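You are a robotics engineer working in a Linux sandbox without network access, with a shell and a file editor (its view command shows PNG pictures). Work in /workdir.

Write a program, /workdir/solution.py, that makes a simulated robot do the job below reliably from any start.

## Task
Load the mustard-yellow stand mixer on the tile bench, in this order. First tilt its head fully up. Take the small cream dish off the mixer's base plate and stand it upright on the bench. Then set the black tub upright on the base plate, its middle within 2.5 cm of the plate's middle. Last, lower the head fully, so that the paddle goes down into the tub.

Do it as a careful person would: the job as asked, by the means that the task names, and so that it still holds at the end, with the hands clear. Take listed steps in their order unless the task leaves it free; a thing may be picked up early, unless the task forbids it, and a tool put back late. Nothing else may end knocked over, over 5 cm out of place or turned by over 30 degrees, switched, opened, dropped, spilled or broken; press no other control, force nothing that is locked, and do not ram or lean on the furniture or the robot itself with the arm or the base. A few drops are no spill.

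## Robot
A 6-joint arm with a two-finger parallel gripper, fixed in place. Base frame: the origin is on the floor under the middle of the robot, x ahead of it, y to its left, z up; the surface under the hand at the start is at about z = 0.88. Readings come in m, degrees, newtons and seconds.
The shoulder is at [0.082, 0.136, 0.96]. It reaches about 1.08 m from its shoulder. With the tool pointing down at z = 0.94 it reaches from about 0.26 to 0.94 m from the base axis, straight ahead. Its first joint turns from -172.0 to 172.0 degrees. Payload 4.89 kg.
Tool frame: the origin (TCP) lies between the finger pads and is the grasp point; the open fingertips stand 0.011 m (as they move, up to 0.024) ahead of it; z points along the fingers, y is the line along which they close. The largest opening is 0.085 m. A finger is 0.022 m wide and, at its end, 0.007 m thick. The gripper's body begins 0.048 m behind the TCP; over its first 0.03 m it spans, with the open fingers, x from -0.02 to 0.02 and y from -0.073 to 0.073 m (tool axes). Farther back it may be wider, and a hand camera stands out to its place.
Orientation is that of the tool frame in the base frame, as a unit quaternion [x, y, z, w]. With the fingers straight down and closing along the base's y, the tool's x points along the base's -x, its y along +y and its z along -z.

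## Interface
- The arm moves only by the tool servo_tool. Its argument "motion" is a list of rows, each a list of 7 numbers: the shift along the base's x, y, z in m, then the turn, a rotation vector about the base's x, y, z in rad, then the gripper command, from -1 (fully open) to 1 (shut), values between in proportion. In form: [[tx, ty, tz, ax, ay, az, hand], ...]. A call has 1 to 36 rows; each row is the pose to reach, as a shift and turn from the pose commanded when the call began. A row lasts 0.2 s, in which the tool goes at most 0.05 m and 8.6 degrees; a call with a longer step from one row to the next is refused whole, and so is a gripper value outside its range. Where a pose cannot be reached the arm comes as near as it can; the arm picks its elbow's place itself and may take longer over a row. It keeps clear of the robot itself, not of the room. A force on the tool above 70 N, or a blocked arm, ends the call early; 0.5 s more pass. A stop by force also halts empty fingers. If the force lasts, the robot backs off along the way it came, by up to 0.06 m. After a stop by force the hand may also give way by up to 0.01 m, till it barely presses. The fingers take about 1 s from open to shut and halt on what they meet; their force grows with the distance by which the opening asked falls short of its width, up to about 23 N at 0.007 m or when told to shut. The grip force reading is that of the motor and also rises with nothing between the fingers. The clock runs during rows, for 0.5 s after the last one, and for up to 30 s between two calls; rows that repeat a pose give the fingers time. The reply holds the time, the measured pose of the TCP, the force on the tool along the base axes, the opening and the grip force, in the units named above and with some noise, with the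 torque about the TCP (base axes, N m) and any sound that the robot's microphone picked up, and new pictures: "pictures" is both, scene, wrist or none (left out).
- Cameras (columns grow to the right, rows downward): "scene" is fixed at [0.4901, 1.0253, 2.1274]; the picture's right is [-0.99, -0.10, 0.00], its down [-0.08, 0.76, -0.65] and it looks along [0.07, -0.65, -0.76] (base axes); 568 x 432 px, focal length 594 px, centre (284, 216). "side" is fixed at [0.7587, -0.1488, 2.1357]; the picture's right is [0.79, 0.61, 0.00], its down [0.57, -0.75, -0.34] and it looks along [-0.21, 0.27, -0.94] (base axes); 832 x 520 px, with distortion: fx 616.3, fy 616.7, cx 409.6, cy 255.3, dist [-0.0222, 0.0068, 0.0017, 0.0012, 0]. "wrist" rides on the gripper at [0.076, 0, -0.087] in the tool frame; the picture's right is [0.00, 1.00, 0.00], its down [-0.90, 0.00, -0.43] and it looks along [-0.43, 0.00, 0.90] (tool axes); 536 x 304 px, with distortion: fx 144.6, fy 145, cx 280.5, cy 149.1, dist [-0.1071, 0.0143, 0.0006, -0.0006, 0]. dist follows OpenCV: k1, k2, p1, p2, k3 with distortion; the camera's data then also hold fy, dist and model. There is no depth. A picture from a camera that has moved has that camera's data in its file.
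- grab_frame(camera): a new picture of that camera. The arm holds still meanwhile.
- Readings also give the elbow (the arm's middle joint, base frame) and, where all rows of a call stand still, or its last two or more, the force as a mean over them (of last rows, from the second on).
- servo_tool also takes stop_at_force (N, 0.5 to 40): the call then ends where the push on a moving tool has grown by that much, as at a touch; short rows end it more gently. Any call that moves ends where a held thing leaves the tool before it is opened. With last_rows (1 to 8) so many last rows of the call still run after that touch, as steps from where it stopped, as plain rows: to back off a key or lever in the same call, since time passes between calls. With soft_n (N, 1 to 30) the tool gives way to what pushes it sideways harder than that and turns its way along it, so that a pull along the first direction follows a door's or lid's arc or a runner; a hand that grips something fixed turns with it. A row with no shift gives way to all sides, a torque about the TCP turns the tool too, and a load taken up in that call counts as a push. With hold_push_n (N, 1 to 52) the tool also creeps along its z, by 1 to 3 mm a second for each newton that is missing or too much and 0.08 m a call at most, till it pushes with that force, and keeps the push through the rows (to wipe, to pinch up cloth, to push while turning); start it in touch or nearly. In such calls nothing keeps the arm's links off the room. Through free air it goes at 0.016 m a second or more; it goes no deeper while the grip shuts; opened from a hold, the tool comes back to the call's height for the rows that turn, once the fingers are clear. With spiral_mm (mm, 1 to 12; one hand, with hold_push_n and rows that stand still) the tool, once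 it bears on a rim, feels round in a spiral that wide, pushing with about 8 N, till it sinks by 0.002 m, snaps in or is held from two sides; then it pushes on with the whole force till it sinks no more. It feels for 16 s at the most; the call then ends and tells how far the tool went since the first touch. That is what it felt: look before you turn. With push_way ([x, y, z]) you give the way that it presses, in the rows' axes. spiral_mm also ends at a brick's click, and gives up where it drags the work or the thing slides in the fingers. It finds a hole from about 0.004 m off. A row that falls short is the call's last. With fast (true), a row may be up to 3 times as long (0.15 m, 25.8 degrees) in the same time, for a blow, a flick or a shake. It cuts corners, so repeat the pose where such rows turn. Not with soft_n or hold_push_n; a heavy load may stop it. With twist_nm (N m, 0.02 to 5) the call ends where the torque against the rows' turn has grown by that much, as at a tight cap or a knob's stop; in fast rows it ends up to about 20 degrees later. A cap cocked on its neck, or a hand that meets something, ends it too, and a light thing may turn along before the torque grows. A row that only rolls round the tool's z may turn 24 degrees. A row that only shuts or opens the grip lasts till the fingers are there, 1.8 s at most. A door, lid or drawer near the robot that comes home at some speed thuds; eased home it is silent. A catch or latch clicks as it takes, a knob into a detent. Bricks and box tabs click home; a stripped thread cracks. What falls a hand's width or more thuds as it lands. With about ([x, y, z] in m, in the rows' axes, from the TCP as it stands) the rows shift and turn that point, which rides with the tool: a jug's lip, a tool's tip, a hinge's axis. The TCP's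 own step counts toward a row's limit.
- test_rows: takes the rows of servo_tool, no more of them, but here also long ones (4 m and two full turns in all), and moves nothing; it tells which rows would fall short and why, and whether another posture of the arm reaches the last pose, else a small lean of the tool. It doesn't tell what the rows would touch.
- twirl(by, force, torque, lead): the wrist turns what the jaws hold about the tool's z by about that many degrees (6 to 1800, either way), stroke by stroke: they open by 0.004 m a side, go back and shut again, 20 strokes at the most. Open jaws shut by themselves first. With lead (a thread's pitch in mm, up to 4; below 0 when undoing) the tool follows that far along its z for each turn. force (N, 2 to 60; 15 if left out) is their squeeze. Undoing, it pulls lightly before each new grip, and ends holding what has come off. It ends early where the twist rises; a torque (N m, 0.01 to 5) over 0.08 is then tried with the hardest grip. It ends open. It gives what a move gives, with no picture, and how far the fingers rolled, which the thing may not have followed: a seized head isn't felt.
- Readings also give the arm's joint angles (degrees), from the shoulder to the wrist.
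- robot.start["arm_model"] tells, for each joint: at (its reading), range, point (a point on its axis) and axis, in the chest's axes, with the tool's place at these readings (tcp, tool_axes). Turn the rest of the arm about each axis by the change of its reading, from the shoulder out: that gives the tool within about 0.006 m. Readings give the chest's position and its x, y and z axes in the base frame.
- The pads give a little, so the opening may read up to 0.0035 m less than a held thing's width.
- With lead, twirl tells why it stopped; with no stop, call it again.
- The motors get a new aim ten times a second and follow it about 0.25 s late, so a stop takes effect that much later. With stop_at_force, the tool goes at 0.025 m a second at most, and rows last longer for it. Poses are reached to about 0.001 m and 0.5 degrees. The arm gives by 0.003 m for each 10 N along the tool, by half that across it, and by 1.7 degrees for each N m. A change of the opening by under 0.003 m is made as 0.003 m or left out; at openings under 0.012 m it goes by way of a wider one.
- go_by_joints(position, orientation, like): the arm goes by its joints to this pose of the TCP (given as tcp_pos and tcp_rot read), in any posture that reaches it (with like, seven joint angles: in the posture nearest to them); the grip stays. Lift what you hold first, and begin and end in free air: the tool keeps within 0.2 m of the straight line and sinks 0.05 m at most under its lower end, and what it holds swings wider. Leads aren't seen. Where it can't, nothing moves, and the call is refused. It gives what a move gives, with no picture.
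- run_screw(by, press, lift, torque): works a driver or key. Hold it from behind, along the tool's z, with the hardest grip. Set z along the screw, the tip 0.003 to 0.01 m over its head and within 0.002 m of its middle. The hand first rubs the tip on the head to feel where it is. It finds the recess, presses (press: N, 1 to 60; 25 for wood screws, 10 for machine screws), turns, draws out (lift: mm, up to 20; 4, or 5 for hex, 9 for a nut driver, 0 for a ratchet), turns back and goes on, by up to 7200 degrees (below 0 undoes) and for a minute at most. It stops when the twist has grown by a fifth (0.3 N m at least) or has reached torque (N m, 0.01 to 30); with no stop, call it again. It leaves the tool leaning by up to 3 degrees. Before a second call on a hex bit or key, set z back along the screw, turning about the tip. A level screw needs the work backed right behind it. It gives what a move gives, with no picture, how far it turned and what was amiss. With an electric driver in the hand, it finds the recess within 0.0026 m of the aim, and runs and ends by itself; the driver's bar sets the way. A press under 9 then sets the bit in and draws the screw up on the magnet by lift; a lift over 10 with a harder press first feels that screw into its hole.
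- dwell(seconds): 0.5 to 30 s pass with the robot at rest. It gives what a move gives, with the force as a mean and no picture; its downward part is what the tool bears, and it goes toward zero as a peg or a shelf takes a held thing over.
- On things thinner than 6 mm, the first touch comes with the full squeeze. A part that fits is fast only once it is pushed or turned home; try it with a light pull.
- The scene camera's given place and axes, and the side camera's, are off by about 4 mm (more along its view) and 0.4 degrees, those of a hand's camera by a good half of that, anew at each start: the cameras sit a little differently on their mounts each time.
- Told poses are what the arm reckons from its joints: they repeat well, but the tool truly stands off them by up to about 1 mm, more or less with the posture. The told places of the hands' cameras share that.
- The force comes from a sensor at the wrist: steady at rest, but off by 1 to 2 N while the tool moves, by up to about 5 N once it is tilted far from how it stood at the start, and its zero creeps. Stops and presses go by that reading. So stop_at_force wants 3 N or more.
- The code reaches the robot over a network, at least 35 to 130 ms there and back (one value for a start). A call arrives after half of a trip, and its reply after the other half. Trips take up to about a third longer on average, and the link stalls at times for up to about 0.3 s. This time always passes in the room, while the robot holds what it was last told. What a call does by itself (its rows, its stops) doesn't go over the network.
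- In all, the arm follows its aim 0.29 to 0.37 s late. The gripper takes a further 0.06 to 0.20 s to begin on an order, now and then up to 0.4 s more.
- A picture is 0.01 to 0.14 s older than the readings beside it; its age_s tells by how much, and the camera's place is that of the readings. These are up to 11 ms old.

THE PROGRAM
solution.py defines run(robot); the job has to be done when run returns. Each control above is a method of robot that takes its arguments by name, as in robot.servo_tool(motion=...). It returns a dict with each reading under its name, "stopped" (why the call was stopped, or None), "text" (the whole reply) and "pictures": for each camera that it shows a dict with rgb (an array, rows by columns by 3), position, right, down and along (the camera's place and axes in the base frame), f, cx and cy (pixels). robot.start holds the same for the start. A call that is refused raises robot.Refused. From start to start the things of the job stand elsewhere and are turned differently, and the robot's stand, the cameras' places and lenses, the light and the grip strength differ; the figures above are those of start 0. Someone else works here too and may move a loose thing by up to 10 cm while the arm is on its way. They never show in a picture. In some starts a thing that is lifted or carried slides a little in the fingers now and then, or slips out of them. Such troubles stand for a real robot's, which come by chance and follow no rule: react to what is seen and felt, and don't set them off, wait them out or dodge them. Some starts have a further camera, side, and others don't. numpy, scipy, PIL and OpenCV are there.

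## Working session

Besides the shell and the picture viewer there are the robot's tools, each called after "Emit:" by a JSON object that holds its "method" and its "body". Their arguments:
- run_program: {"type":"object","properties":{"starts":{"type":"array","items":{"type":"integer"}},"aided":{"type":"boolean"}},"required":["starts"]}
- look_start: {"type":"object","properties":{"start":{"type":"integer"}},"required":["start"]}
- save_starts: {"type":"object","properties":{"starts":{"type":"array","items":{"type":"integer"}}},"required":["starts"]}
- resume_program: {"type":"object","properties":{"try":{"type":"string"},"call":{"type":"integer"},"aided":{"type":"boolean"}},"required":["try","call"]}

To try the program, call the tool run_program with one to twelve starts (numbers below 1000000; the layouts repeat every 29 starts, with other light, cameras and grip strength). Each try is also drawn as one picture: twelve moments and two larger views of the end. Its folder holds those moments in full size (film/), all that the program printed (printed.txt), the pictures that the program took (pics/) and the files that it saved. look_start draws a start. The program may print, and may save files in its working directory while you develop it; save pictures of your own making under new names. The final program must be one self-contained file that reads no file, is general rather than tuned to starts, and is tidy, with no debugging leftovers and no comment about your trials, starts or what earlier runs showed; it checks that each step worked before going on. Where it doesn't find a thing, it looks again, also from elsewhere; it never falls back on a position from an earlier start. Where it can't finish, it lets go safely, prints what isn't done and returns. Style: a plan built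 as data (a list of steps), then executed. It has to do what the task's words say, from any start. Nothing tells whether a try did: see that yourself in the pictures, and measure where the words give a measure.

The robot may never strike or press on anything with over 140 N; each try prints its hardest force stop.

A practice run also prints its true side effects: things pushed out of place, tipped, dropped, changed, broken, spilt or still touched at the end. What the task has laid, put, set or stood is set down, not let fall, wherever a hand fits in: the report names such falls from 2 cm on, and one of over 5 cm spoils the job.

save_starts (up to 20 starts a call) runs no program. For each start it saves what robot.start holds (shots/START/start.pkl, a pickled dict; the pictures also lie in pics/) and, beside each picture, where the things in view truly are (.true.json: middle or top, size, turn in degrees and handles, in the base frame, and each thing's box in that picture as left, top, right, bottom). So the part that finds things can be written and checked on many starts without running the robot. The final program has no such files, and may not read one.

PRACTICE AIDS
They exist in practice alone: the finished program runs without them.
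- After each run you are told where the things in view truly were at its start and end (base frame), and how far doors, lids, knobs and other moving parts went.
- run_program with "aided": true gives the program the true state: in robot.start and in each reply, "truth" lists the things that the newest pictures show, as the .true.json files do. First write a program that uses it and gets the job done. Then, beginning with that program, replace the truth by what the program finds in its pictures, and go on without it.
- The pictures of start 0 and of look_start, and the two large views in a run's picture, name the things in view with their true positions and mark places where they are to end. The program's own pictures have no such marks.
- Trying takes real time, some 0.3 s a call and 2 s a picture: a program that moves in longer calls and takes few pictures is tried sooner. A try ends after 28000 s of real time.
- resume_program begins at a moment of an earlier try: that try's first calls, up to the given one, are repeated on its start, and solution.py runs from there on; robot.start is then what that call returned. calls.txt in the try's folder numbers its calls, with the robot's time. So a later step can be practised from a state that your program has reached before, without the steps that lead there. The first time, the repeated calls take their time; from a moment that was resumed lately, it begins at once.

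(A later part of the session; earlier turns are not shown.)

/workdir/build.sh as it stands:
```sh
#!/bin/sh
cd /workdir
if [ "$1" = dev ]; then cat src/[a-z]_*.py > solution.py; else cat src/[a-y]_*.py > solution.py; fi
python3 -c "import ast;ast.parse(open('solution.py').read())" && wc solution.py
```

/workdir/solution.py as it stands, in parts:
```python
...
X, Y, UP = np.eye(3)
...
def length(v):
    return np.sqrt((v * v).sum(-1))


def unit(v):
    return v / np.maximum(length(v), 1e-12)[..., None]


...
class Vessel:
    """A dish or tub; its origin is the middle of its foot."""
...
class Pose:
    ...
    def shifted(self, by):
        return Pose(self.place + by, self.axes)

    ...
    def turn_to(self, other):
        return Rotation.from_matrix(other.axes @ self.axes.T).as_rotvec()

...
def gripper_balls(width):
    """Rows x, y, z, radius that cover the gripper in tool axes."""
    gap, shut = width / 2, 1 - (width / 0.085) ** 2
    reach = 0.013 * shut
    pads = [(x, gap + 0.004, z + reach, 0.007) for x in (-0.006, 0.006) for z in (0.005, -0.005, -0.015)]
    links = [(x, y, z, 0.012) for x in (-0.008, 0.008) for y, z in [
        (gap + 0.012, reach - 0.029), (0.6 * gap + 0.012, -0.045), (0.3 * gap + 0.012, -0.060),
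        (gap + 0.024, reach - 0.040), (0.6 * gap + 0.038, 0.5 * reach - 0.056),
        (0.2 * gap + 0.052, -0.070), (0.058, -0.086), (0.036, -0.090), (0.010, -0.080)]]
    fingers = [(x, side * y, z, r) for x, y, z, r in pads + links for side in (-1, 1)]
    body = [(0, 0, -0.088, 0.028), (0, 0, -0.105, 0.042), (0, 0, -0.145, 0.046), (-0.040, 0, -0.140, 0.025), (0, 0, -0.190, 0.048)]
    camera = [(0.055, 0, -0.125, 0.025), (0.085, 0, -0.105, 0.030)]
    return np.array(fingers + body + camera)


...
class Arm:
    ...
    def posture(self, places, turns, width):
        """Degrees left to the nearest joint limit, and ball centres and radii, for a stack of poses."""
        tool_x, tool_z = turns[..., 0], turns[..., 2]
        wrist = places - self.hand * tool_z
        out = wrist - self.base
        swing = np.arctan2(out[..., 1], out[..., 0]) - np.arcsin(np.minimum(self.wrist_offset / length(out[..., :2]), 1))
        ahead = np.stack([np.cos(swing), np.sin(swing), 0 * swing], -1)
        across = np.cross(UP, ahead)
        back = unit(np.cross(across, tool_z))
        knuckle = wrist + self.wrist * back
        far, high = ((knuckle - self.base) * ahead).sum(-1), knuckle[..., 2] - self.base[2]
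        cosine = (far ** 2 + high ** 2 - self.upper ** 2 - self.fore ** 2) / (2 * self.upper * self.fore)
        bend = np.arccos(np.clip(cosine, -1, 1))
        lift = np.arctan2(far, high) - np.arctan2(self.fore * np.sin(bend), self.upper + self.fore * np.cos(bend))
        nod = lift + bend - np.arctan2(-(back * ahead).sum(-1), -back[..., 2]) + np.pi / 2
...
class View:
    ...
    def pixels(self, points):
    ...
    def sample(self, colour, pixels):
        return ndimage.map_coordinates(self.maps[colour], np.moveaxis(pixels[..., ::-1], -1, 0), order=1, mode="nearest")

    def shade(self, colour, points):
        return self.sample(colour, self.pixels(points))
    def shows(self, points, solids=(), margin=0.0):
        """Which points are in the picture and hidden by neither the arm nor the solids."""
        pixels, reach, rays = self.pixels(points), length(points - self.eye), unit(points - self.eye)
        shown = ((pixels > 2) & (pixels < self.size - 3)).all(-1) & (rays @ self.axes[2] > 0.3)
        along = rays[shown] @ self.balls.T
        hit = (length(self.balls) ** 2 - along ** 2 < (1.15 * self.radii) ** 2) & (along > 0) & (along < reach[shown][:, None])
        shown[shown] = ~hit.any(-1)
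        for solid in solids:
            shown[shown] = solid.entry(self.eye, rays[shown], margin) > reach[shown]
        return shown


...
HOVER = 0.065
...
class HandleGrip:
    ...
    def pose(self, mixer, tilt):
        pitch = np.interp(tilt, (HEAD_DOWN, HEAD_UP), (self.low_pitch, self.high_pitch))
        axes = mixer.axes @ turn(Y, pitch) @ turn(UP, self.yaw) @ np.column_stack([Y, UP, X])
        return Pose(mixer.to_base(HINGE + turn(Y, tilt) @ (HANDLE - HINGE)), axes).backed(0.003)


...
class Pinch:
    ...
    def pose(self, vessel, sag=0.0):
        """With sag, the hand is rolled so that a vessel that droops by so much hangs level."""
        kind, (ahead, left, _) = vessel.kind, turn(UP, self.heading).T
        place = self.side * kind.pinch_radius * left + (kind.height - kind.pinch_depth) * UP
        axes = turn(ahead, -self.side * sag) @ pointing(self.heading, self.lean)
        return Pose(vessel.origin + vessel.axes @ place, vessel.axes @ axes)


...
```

```bash
cd /workdir; sed -n 560,1090p solution.py
```

```text
    low_pitch: float
    high_pitch: float
    yaw: float

    def pose(self, mixer, tilt):
        pitch = np.interp(tilt, (HEAD_DOWN, HEAD_UP), (self.low_pitch, self.high_pitch))
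        axes = mixer.axes @ turn(Y, pitch) @ turn(UP, self.yaw) @ np.column_stack([Y, UP, X])
        return Pose(mixer.to_base(HINGE + turn(Y, tilt) @ (HANDLE - HINGE)), axes).backed(0.003)


@dataclass(frozen=True)
class Pinch:
    """One finger inside the rim and one outside, on the left (1) or right (-1) of the heading."""
    heading: float
    lean: float
    side: int

    def pose(self, vessel, sag=0.0):
        """With sag, the hand is rolled so that a vessel that droops by so much hangs level."""
        kind, (ahead, left, _) = vessel.kind, turn(UP, self.heading).T
        place = self.side * kind.pinch_radius * left + (kind.height - kind.pinch_depth) * UP
        axes = turn(ahead, -self.side * sag) @ pointing(self.heading, self.lean)
        return Pose(vessel.origin + vessel.axes @ place, vessel.axes @ axes)


@dataclass(frozen=True, eq=False)
class Carry:
    """A way to take a vessel to a spot: the pinch, the hand's heading at the end, the lift and the bend."""
    pinch: Pinch
    last_heading: float
    spot: np.ndarray
    lift: float
    bend: float

    def poses(self, mixer, vessel):
        """From just above where the vessel stands to just above the spot, stepping over the plate's edge."""
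        kind, way = vessel.kind, self.spot - vessel.origin
        swing = (self.last_heading - self.pinch.heading + 180) % 360 - 180
        shares = np.linspace(0, 1, int(max((length(way) + 2 * abs(self.bend)) / 0.008, abs(swing) / 3)) + 2)
        feet = vessel.origin + np.outer(shares, way) + np.outer(np.sin(np.pi * shares), self.bend * unit(np.cross(UP, way)))
        over_plate = ramp(mixer.off_plate(feet), kind.rim + 0.04, kind.rim + 0.015)
        feet[:, 2] = BENCH + self.lift + (PLATE_TOP - BENCH) * over_plate
        return [replace(self.pinch, heading=self.pinch.heading + share * swing).pose(Vessel(kind, foot, np.eye(3)), kind.sag)
                for share, foot in zip(shares, feet)]


class Planner:
    """Chooses grips and paths that keep the arm within its limits and off the solids."""

    def __init__(self, arm, mixer, solids):
        self.arm, self.mixer = arm, mixer
        fixed = [CAMERA_POLE] + [Block(mixer.origin, mixer.axes, low, high) for low, high in KEEP_OUT]
        self.solids = fixed + [part for name, part in mixer.parts.items() if name != "plate"] + solids

    def room(self, poses, load=None, but=()):
        """Least distance to anything at each pose; nearness to a joint's limit counts as well."""
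        places, turns = np.array([pose.place for pose in poses]), np.array([pose.axes for pose in poses])
        leeway, centres, radii = self.arm.posture(places, turns, OPENING)
        if load is not None:
            centres = np.concatenate([centres, places[:, None] + load @ np.swapaxes(turns, 1, 2)], 1)
            radii = np.append(radii, np.zeros(len(load)))
        gaps = [(solid.distance(centres) - radii).min(-1) for solid in self.solids if solid not in but]
        return np.min([0.005 * leeway, *gaps], 0)

    def route(self, start, goal):
        """Corner poses of the shortest clear way, by waypoints in front of the mixer where needed."""
        ends = self.room([start, goal])

        def is_clear(a, b, margin):
            poses = a.line_to(b, 0.015, 4.0)
            places = np.array([pose.place for pose in poses])
            near_ends = [room - 0.005 + 0.2 * length(places - end.place) for room, end in zip(ends, (start, goal))]
            return (self.room(poses) >= np.minimum(margin, np.minimum(*near_ends))).all()

        turns = [pose.axes for pose in start.toward(goal, [0, 0.5, 1])] + [self.mixer.axes @ pointing(70, 30)]
        waypoints = [Pose(self.mixer.to_base(place), axes) for place, axes in product(WAYPOINTS, turns)]
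        nodes = [start, goal] + [pose for pose, room in zip(waypoints, self.room(waypoints)) if room > AMPLE_ROOM]
        for margin in (0.03, 0.012) if ends[1] >= LEAST_ROOM else ():
            frontier, reached = [(0.0, 0.0, [0])], set()
            while frontier:
                _, spent, trail = heapq.heappop(frontier)
                here = nodes[trail[-1]]
                if trail[-1] in reached or (reached and not is_clear(nodes[trail[-2]], here, margin)):
                    continue
                if here is goal:
                    return [nodes[index] for index in trail[1:]]
                reached.add(trail[-1])
                for index in set(range(len(nodes))) - reached:
                    cost = spent + here.effort_to(nodes[index]) + 0.05
                    heapq.heappush(frontier, (cost + nodes[index].effort_to(goal), cost, trail + [index]))
        raise Trouble("there is no clear way for the arm")

    def way_out(self, pose):
        """Where to draw the fingers out of a vessel: straight up, or less high and backward where that is crowded."""
        behind = -pose.axes[:, 2] * (1, 1, 0)
        ends = [pose.shifted(rise * (UP + share * behind)) for share, rise in product((0, 0.8, 1.6, 2.4), (HOVER, 0.05))]
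        return ends[np.minimum(self.room(ends), 0.025).argmax()]

    def handle_grip(self, stand_off):
        """The grip that reaches the whole swing of the head, and the approach at both of its ends."""
        head = [self.mixer.parts[name] for name, *_, tilts in MIXER_PARTS if tilts]

        def cost(grip):
            arc = [grip.pose(self.mixer, tilt) for tilt in np.linspace(HEAD_DOWN - 2, HEAD_UP + 2, 8)]
            room = self.room(arc + [arc[0].backed(stand_off), arc[-1].backed(stand_off)], but=head).min()
            return crowding(room) + 0.004 * (abs(grip.low_pitch - 10) + abs(grip.high_pitch - 40) + abs(grip.yaw))

        grips = [HandleGrip(*angles) for angles in product((10, 20), range(10, 41, 5), (0, 10, 20))]
        best = min(grips, key=cost)
        if np.isinf(cost(best)):
            raise Trouble("the head's swing is out of reach")
        return best

    def pinch_costs(self, vessel, pinches, sag=0.0):
        poses = [pinch.pose(vessel, sag) for pinch in pinches]
        return crowding(np.minimum(self.room(poses), self.room([pose.shifted(HOVER * UP) for pose in poses])))

    def carry(self, hand, vessel, spots):
        """The easiest carry of the vessel to one of the spots, each given with its cost."""
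        kind, headings = vessel.kind, self.mixer.yaw + np.arange(-30, 211, 15)
        swings = 0.002 * np.abs(headings[:, None] - headings)
        options = []
        for lean, side in product((10, 22, 34, 45), (1, -1)):
            pinches = [Pinch(heading, lean, side) for heading in headings]
            picks = self.pinch_costs(vessel, pinches) + 0.005 * abs(lean - 34)
            picks += [0.3 * hand.effort_to(pinch.pose(vessel)) for pinch in pinches]
            for spot_cost, spot in spots:
                costs = picks[:, None] + swings + self.pinch_costs(Vessel(kind, spot, np.eye(3)), pinches, kind.sag)
                first, last = np.unravel_index(costs.argmin(), costs.shape)
                options.append((costs.min() + spot_cost, pinches[first], headings[last], spot))

        ring = np.vstack([circle(12) * kind.rim + UP * height for height in (0, kind.height / 2, kind.height)])
        least, best = np.inf, None
        for cost, pinch, heading, spot in sorted(options, key=lambda option: option[0]):
            held = pinch.pose(Vessel(kind, np.zeros(3), np.eye(3)), kind.sag)
            for lift, bend in product((0.02, 0.07, 0.14), (0, 0.05, -0.05, 0.11, -0.11)):
                total = cost + 6 * (lift - 0.02) + abs(bend)
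                if total < least:
                    carry = Carry(pinch, heading, spot, lift, bend)
                    room = self.room(carry.poses(self.mixer, vessel), (ring - held.place) @ held.axes)
                    total += crowding(np.maximum(room, LEAST_ROOM * (room >= min(room[0], LEAST_ROOM) - 0.003))).mean()
                    least, best = min((least, best), (total, carry), key=lambda option: option[0])
        if best is None:
            raise Trouble(f"there is no clear way to carry the {kind.name}")
        return best


# ---------------------------------------------------------------- moving

class Hand:
    """The robot's controls, in terms of poses."""

    def __init__(self, robot):
        self.robot, self.arm, self.reading = robot, Arm(robot.start), robot.start
        self.aim, self.opening = self.pose, OPENING
        self.fixed_cameras = [name for name in robot.start["pictures"] if name != "wrist"]

    @property
    def pose(self):
        return Pose(np.array(self.reading["tcp_pos"]), Rotation.from_quat(self.reading["tcp_rot"]).as_matrix())

    @property
    def force(self):
        return np.array(self.reading["contact_force"])

    def holds(self, thinnest, thickest):
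        return self.opening == 0 and thinnest < self.reading["width"] < thickest

    def view(self, picture):
        _, balls, radii = self.arm.posture(self.pose.place, self.pose.axes, self.reading["width"])
        return View(picture, balls, radii)

    def look(self, camera="wrist"):
        return self.view(self.robot.grab_frame(camera=camera)["pictures"][camera])

    def follow(self, poses, **options):
        """Go through the poses. Returns why the robot stopped early, or None."""
        for first in range(0, len(poses), 22):
            batch = poses[first:first + 22]
            rows = [[*(pose.place - self.aim.place), *self.aim.turn_to(pose), 1 - self.opening / 0.0425] for pose in batch]
            try:
                self.reading = self.robot.servo_tool(motion=np.array(rows).tolist(), **options)
            except self.robot.Refused as refusal:
                raise Trouble(f"the robot refused a move: {refusal}") from refusal
            if self.reading["stopped"] or self.pose.effort_to(batch[-1]) > 0.025:
                self.aim = self.pose
                return self.reading["stopped"] or "the arm fell short"
            self.aim = batch[-1]
        return None

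    def move(self, *corners):
        """Go by straight lines through free air."""
        legs = zip((self.aim, *corners), corners)
        stopped = self.follow([pose for a, b in legs for pose in a.line_to(b, 0.04, eased=True)])
        if stopped:
            raise Trouble(f"the arm did not get there: {stopped}")

    def feel_to(self, pose, force, step=0.004):
        """Go slowly toward the pose. Returns whether something stopped the hand."""
        return bool(self.follow(self.aim.line_to(pose, step, 2.0), stop_at_force=force))

    def grip(self, opening):
        self.opening = opening
        self.follow([self.aim])


# ---------------------------------------------------------------- the job

STAND_OFF = 0.10
NEARBY = 0.13
ON_HANDLE, ON_RIM = (0.010, 0.022), (0.002, 0.022)
# The paddle swings in over the front of the tub's rim, so the tub goes a little ahead of the plate's middle.
TUB_SPOT = np.array([-0.009, 0.0, PLATE_TOP])
TUB_TOLERANCE, TASK_TOLERANCE = 0.009, 0.025
# Where the hand looks at the bench from, in mixer axes: place, heading, lean.
LOOKOUTS = [((-0.24, 0.00, 1.17), 90, 25), ((-0.15, -0.42, 1.14), 90, 35), ((-0.20, -0.20, 1.16), 90, 25),
            ((-0.22, -0.20, 1.12), 40, 45), ((-0.22, 0.06, 1.12), 70, 20), ((-0.10, -0.18, 1.08), 90, 35)]


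class Job:
    """What is known about the bench, and the actions that change it."""

    def __init__(self, robot):
        self.hand = Hand(robot)
        self.mixer = self.clutter = self.head_at = None
        self.vessels, self.last_places = {}, {}

    def others(self, kind=None):
        return [vessel for vessel in self.vessels.values() if vessel.kind is not kind]

    def planner(self, but=None):
        """While a vessel's place is unknown, a layer as high as the things on the bench is kept clear."""
        solids = self.others(but) + ([self.clutter] if self.clutter else [])
        if not self.bench_is_surveyed():
            solids.append(Block(self.mixer.origin, self.mixer.axes, (-0.40, -1.0, 0.0), (0.5, 1.0, BENCH + 0.13)))
        return Planner(self.hand.arm, self.mixer, solids)

    def travel(self, goal):
        self.hand.move(*self.planner().route(self.hand.aim, goal))

    # -- finding things

    def find_mixer(self):
        """From the first pictures, else with the hand drawn in and turned to one side after another."""
        hand, base = self.hand, self.hand.arm.base * (1, 1, 0)
        self.mixer = spot_mixer([hand.view(picture) for picture in hand.robot.start["pictures"].values()], base)
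        for bearing in (0, 30, 0, -20):
            if self.mixer:
                return
            hand.move(Pose(base + turn(UP, bearing) @ (0.36, -0.07, 1.34), pointing(bearing + 90, 0)))
            self.mixer = spot_mixer([hand.look(camera) for camera in ["wrist"] + hand.fixed_cameras], base)
        if not self.mixer:
            raise Trouble("the mixer is nowhere to be seen")

    def refit_mixer(self, views, **leeway):
        """Returns whether the views show the mixer well enough to correct its place by them."""
        mixer, share, matched = fit(self.mixer, views, leeway, NARROW, self.others())
        if share > 0.4 and matched > 0.25:
            self.mixer = mixer
        return self.mixer is mixer

    def search(self, kind, views, around, radius, least_quality):
        """The vessel where the views show it best near a place; None if they don't show it that well."""
        matches = [spot_vessel(view, kind, self.mixer, self.others(kind), around, radius) for view in views]
        quality, vessel = max(matches, key=lambda match: match[0], default=(0, None))
        return vessel if quality > least_quality else None

    def forget(self, kind):
        self.last_places[kind] = self.vessels.pop(kind).origin

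    def survey(self):
        """Find the dish, the tub and everything else on the bench, from as many lookouts as it takes."""
        near, far = [], []
        for place, heading, lean in LOOKOUTS:
            try:
                self.travel(Pose(self.mixer.to_base(place), self.mixer.axes @ pointing(heading, lean)))
            except Trouble:
                continue
            near.append(self.hand.look())
            far += [self.hand.look(camera) for camera in self.hand.fixed_cameras]
            if len(near) < 3:
                continue
            self.refit_mixer(near, x=0.006, y=0.006, yaw=1.0)
            for kind in list(self.vessels):
                self.forget(kind)
            for kind, views, radius in product((TUB, DISH), (near, far), (0.16, 0.45)):
                around = self.last_places.get(kind, self.mixer.origin)
                if kind not in self.vessels and (vessel := self.search(kind, views, around, radius, 0.4)):
                    self.vessels[kind] = vessel
            if self.bench_is_surveyed():
                self.clutter = Clutter(self.mixer, near + far, self.mixer.solids() + self.others())
                return
        raise Trouble("the dish and the tub are not both to be seen")

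    def measure(self, kind, view):
        """Update the vessel's place from a close view, or forget it if it is not there. Returns how far it moved."""
        before = self.vessels[kind].origin
        vessel = self.search(kind, [view], before, NEARBY, 0.3)
        if not vessel:
            self.forget(kind)
            raise Trouble(f"the {kind.name} is not where it was")
        self.vessels[kind] = vessel
        return length(vessel.origin - before)

    def glance(self, view, but=None):
        """Update the places of vessels that the view plainly shows elsewhere. Returns whether there are any."""
        moved = {}
        for before in self.others(but):
            vessel = self.search(before.kind, [view], before.origin, NEARBY, 0.55)
            if vessel and length(vessel.origin - before.origin) > 0.02:
                moved[vessel.kind] = vessel
        self.vessels.update(moved)
        return bool(moved)

    # -- the head

    def face_handle(self, grip):
        """Stand off in front of the handle and measure the mixer from there. Returns the view."""
        leeway = dict(x=0.02, y=0.02, yaw=3.0, tilt=8.0)
        for _ in range(3):
            self.travel(grip.pose(self.mixer, self.mixer.tilt).backed(STAND_OFF))
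            before, view = self.mixer, self.hand.look()
            guesses = [replace(before, tilt=tilt) for tilt in (before.tilt, *np.linspace(HEAD_DOWN, HEAD_UP, 4))]
            fits = [fit(guess, [view], leeway, WIDE, self.others()) for guess in guesses]
            self.mixer = max(fits, key=lambda result: result[2])[0]
            if not self.refit_mixer([view], **leeway):
                self.mixer = before
                raise Trouble("the mixer is not seen from in front of its handle")
            if grip.pose(self.mixer, self.mixer.tilt).backed(STAND_OFF).effort_to(self.hand.aim) < 0.012:
                break
        return view

    def pull_handle(self, grip, goal, rest_force):
        """Follow the handle's arc, yielding across it, and creep on until the head is felt to meet its stop."""
        hand, mixer, tilt = self.hand, self.mixer, self.mixer.tilt
        way, give = np.sign(goal - (HEAD_UP + HEAD_DOWN) / 2), np.zeros(3)
        drag, limit, longest_stride = 15.0, 40.0, 4.0
        while way * (goal - tilt) > -4.0:
            free_arc = way * (goal - tilt) - 2.5
            creeping = free_arc < 0.1
            stride = 0.6 if creeping else min(free_arc, longest_stride)
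            tilts = np.linspace(tilt, tilt + way * stride, int(stride / 0.9) + 2)[1:]
            stopped = hand.follow([grip.pose(mixer, t).shifted(give) for t in tilts], stop_at_force=limit)
            tilt = tilts[-1]
            self.mixer = replace(mixer, tilt=mixer.tilt_at(hand.pose.place))
            if not hand.holds(*ON_HANDLE):
                raise Trouble("the handle slipped out of the fingers")
            if stopped:
                raise Trouble(f"the head was held up: {stopped}")
            force = hand.force - rest_force
            along = way * unit(np.cross(mixer.axes[:, 1], hand.pose.place - mixer.to_base(HINGE)))
            push = -force @ along
            if not creeping:
                drag, limit, longest_stride = push, 20.0, 8.0
                give = np.clip(give + 0.00015 * (force + push * along), -0.008, 0.008)
            elif push > drag + 8.0:
                return
        raise Trouble("the head's stop was not felt")

    def swing_head(self, grip, goal):
        """From in front of the handle: take it, swing the head to its stop, let go and look. Returns the view."""
        hand, self.head_at = self.hand, None
        hand.move(grip.pose(self.mixer, self.mixer.tilt).backed(0.04))
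        rest_force = hand.force
        try:
            if hand.feel_to(grip.pose(self.mixer, self.mixer.tilt), 6.0):
                raise Trouble("the fingers met something on the way to the handle")
            hand.grip(0)
            if not hand.holds(*ON_HANDLE):
                raise Trouble("the fingers missed the handle")
            self.pull_handle(grip, goal, rest_force)
        finally:
            hand.grip(OPENING)
            hand.move(hand.pose.backed(STAND_OFF))
        view = hand.look()
        if not self.refit_mixer([view], x=0.004, y=0.004, yaw=1.0, tilt=5.0) or abs(self.mixer.tilt - goal) > 2.5:
            raise Trouble("the head is not seen at its stop")
        self.mixer, self.head_at = replace(self.mixer, tilt=goal), goal
        return view

    def raise_head(self):
        grip = self.planner().handle_grip(STAND_OFF)
        self.face_handle(grip)
        self.swing_head(grip, HEAD_UP)

    def lower_head(self):
        grip = self.planner().handle_grip(STAND_OFF)
        if self.glance(self.face_handle(grip)):
            raise Trouble("the dish or the tub has moved")
        try:
            self.glance(self.swing_head(grip, HEAD_DOWN))
        except Trouble:
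            self.forget(TUB)
            raise

    # -- the dish and the tub

    def hover_over(self, kind, spots):
        """Bring the fingers over the rim, following the vessel until two looks agree on where it is."""
        carry, drift = None, np.inf
        for _ in range(8):
            if drift > 0.012:
                carry, drift = self.planner(kind).carry(self.hand.aim, self.vessels[kind], spots()), 0.0
            self.travel(carry.pinch.pose(self.vessels[kind]).shifted(HOVER * UP))
            view = self.hand.look()
            moved = self.measure(kind, view)
            if self.glance(view, but=kind):
                moved = np.inf
            if moved < 0.004:
                return carry
            drift += moved
        raise Trouble(f"the {kind.name} does not stand still")

    def bring(self, kind, carry):
        """Lift the pinched vessel, take it along and land it; where it is held up, land it there."""
        hand, poses = self.hand, carry.poses(self.mixer, self.vessels[kind])
        stopped = hand.follow(hand.aim.line_to(poses[0], 0.008, 2.5, eased=True))
        stopped = stopped or hand.follow(poses[1:], stop_at_force=7.0)
        middle = hand.pose.place + carry.pinch.side * kind.pinch_radius * hand.pose.axes[:, 1]
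        self.vessels[kind] = Vessel(kind, *self.mixer.resting(kind, middle))
        if not hand.holds(*ON_RIM):
            raise Trouble(f"the {kind.name} slipped out of the fingers")
        lowest = BENCH + kind.height - kind.pinch_depth - 0.012
        if not hand.feel_to(hand.aim.shifted((lowest - hand.aim.place[2]) * UP), kind.landing_force, 0.0025):
            raise Trouble(f"the {kind.name} was not felt to land")
        if stopped:
            raise Trouble(f"the {kind.name} did not get there: {stopped}")

    def move_vessel(self, kind, spots):
        """Take the vessel to the easiest of the spots and measure where it then stands, however that went."""
        hand, carry = self.hand, self.hover_over(kind, spots)
        try:
            if hand.feel_to(carry.pinch.pose(self.vessels[kind]), 5.0) or self.measure(kind, hand.look()) > 0.010:
                raise Trouble(f"the fingers are not astride the {kind.name}'s rim")
            hand.grip(0)
            if not hand.holds(*ON_RIM):
                raise Trouble(f"the fingers missed the {kind.name}")
            self.bring(kind, carry)
        finally:
            hand.grip(OPENING)
            hand.move(self.planner(kind).way_out(hand.pose))
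            if kind in self.vessels:
                view = hand.look()
                self.refit_mixer([view], x=0.003, y=0.003, yaw=0.5)
                self.measure(kind, view)

    def dish_spots(self):
        """Bare places on the bench near the plate, out of the tub's way, with their costs."""
        places = self.clutter.cells[..., 0, :]
        x, y, _ = np.moveaxis(self.mixer.to_local(places), -1, 0)
        tubs_way = chain(self.vessels[TUB].origin, self.mixer.to_base(TUB_SPOT), 12)
        off_way = length((places[..., None, :] - tubs_way)[..., :2]).min(-1) - TUB.rim - 0.015
        room = np.min([self.clutter.bare_round, self.mixer.off_plate(places), off_way], 0)
        costs = length(places - self.vessels[DISH].origin) + crowding(room - DISH.rim - 0.005)
        costs[(x < -0.30) | (x > 0.09) | (y > 0.18)] = np.inf
        spots = []
        while len(spots) < 4 and np.isfinite(costs.min()):
            best = np.unravel_index(costs.argmin(), costs.shape)
            spots.append((costs[best], places[best]))
            costs[length(places - places[best]) < 0.06] = np.inf
        return spots

    def clear_dish(self):
        self.move_vessel(DISH, self.dish_spots)

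    def load_tub(self):
        self.move_vessel(TUB, lambda: [(0.0, self.mixer.to_base(TUB_SPOT))])

    # -- what has to hold

    def tub_miss(self, spot):
        return length(self.mixer.to_local(self.vessels[TUB].origin) - spot)

    def mixer_is_found(self):
        return self.mixer is not None

    def head_is_up(self):
        return self.head_at == HEAD_UP

    def bench_is_surveyed(self):
        return DISH in self.vessels and TUB in self.vessels

    def dish_is_on_bench(self):
        return self.mixer.off_plate(self.vessels[DISH].origin) > DISH.rim

    def tub_is_under_paddle(self):
        return self.tub_miss(TUB_SPOT) < TUB_TOLERANCE

    def mixer_is_loaded(self):
        return self.head_at == HEAD_DOWN and self.dish_is_on_bench() and self.tub_miss(PLATE_TOP * UP) < TASK_TOLERANCE


# ---------------------------------------------------------------- the plan

@dataclass(frozen=True)
class Step:
    words: str
    act: Callable
    is_done: Callable
    tries: int


PLAN = [
    Step("find the mixer", Job.find_mixer, Job.mixer_is_found, tries=2),
    Step("tilt the head fully up", Job.raise_head, Job.head_is_up, tries=5),
    Step("find the dish and the tub", Job.survey, Job.bench_is_surveyed, tries=5),
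    Step("stand the dish on the bench", Job.clear_dish, Job.dish_is_on_bench, tries=8),
    Step("set the tub on the plate", Job.load_tub, Job.tub_is_under_paddle, tries=8),
    Step("lower the head into the tub", Job.lower_head, Job.mixer_is_loaded, tries=4),
]


def run(robot):
    """Work at the first step that does not hold until the last one does."""
    job, tries_left = Job(robot), {step: step.tries for step in PLAN}
    while not PLAN[-1].is_done(job):
        step = next(step for step in PLAN if not step.is_done(job))
        if not tries_left[step]:
            print("Not done:", "; ".join(later.words for later in PLAN[PLAN.index(step):]))
            return
        tries_left[step] -= 1
        try:
            step.act(job)
        except Trouble as trouble:
            print(f"Trying to {step.words}: {trouble}")
    print("The mixer is loaded.")
```

```bash
cd /workdir; python3 - <<'EOF'
import glob
reps = [
("    body = [(0, 0, -0.088, 0.028), (0, 0, -0.105, 0.042), (0, 0, -0.145, 0.046), (-0.040, 0, -0.140, 0.025), (0, 0, -0.190, 0.048)]\n",
 "    body = [(0, 0, -0.088, 0.028), (0, 0, -0.105, 0.042), (0, 0, -0.145, 0.046),\n            (-0.040, 0, -0.140, 0.025), (0, 0, -0.190, 0.048)]\n"),
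("        swing = np.arctan2(out[..., 1], out[..., 0]) - np.arcsin(np.minimum(self.wrist_offset / length(out[..., :2]), 1))\n",
 "        swing = (np.arctan2(out[..., 1], out[..., 0])\n                 - np.arcsin(np.minimum(self.wrist_offset / length(out[..., :2]), 1)))\n"),
('        return ndimage.map_coordinates(self.maps[colour], np.moveaxis(pixels[..., ::-1], -1, 0), order=1, mode="nearest")\n',
 '        return ndimage.map_coordinates(self.maps[colour], np.moveaxis(pixels[..., ::-1], -1, 0),\n                                       order=1, mode="nearest")\n'),
("        hit = (length(self.balls) ** 2 - along ** 2 < (1.15 * self.radii) ** 2) & (along > 0) & (along < reach[shown][:, None])\n",
 "        hit = ((length(self.balls) ** 2 - along ** 2 < (1.15 * self.radii) ** 2)\n               & (along > 0) & (along < reach[shown][:, None]))\n"),
("        feet = vessel.origin + np.outer(shares, way) + np.outer(np.sin(np.pi * shares), self.bend * unit(np.cross(UP, way)))\n",
 "        feet = (vessel.origin + np.outer(shares, way)\n                + np.outer(np.sin(np.pi * shares), self.bend * unit(np.cross(UP, way))))\n"),
("        return [replace(self.pinch, heading=self.pinch.heading + share * swing).pose(Vessel(kind, foot, np.eye(3)), kind.sag)\n                for share, foot in zip(shares, feet)]\n",
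 "        return [replace(self.pinch, heading=self.pinch.heading + share * swing)\n                .pose(Vessel(kind, foot, np.eye(3)), kind.sag) for share, foot in zip(shares, feet)]\n"),
("        ends = [pose.shifted(rise * (UP + share * behind)) for share, rise in product((0, 0.8, 1.6, 2.4), (HOVER, 0.05))]\n",
 "        ends = [pose.shifted(rise * (UP + share * behind))\n                for share, rise in product((0, 0.8, 1.6, 2.4), (HOVER, 0.05))]\n"),
("            rows = [[*(pose.place - self.aim.place), *self.aim.turn_to(pose), 1 - self.opening / 0.0425] for pose in batch]\n",
 "            rows = [[*(pose.place - self.aim.place), *self.aim.turn_to(pose), 1 - self.opening / 0.0425]\n                    for pose in batch]\n"),
]
n=0
for f in sorted(glob.glob('src/[a-y]_*.py')):
    s=open(f).read()
    for a,b in reps:
        if a in s:
            s=s.replace(a,b); n+=1
    open(f,'w').write(s)
print(n,len(reps))
EOF
./build.sh; python3 - <<'EOF'
import ast
print(ast.dump(ast.parse(open('/workdir/solution.py').read()))==ast.dump(ast.parse(open('/workdir/final_v1.py').read())))
EOF
awk 'length>120 {print FILENAME": "FNR": "length}' solution.py; cp solution.py final_v2.py
```

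```text
8 8
 1092  6378 53860 solution.py
True
```

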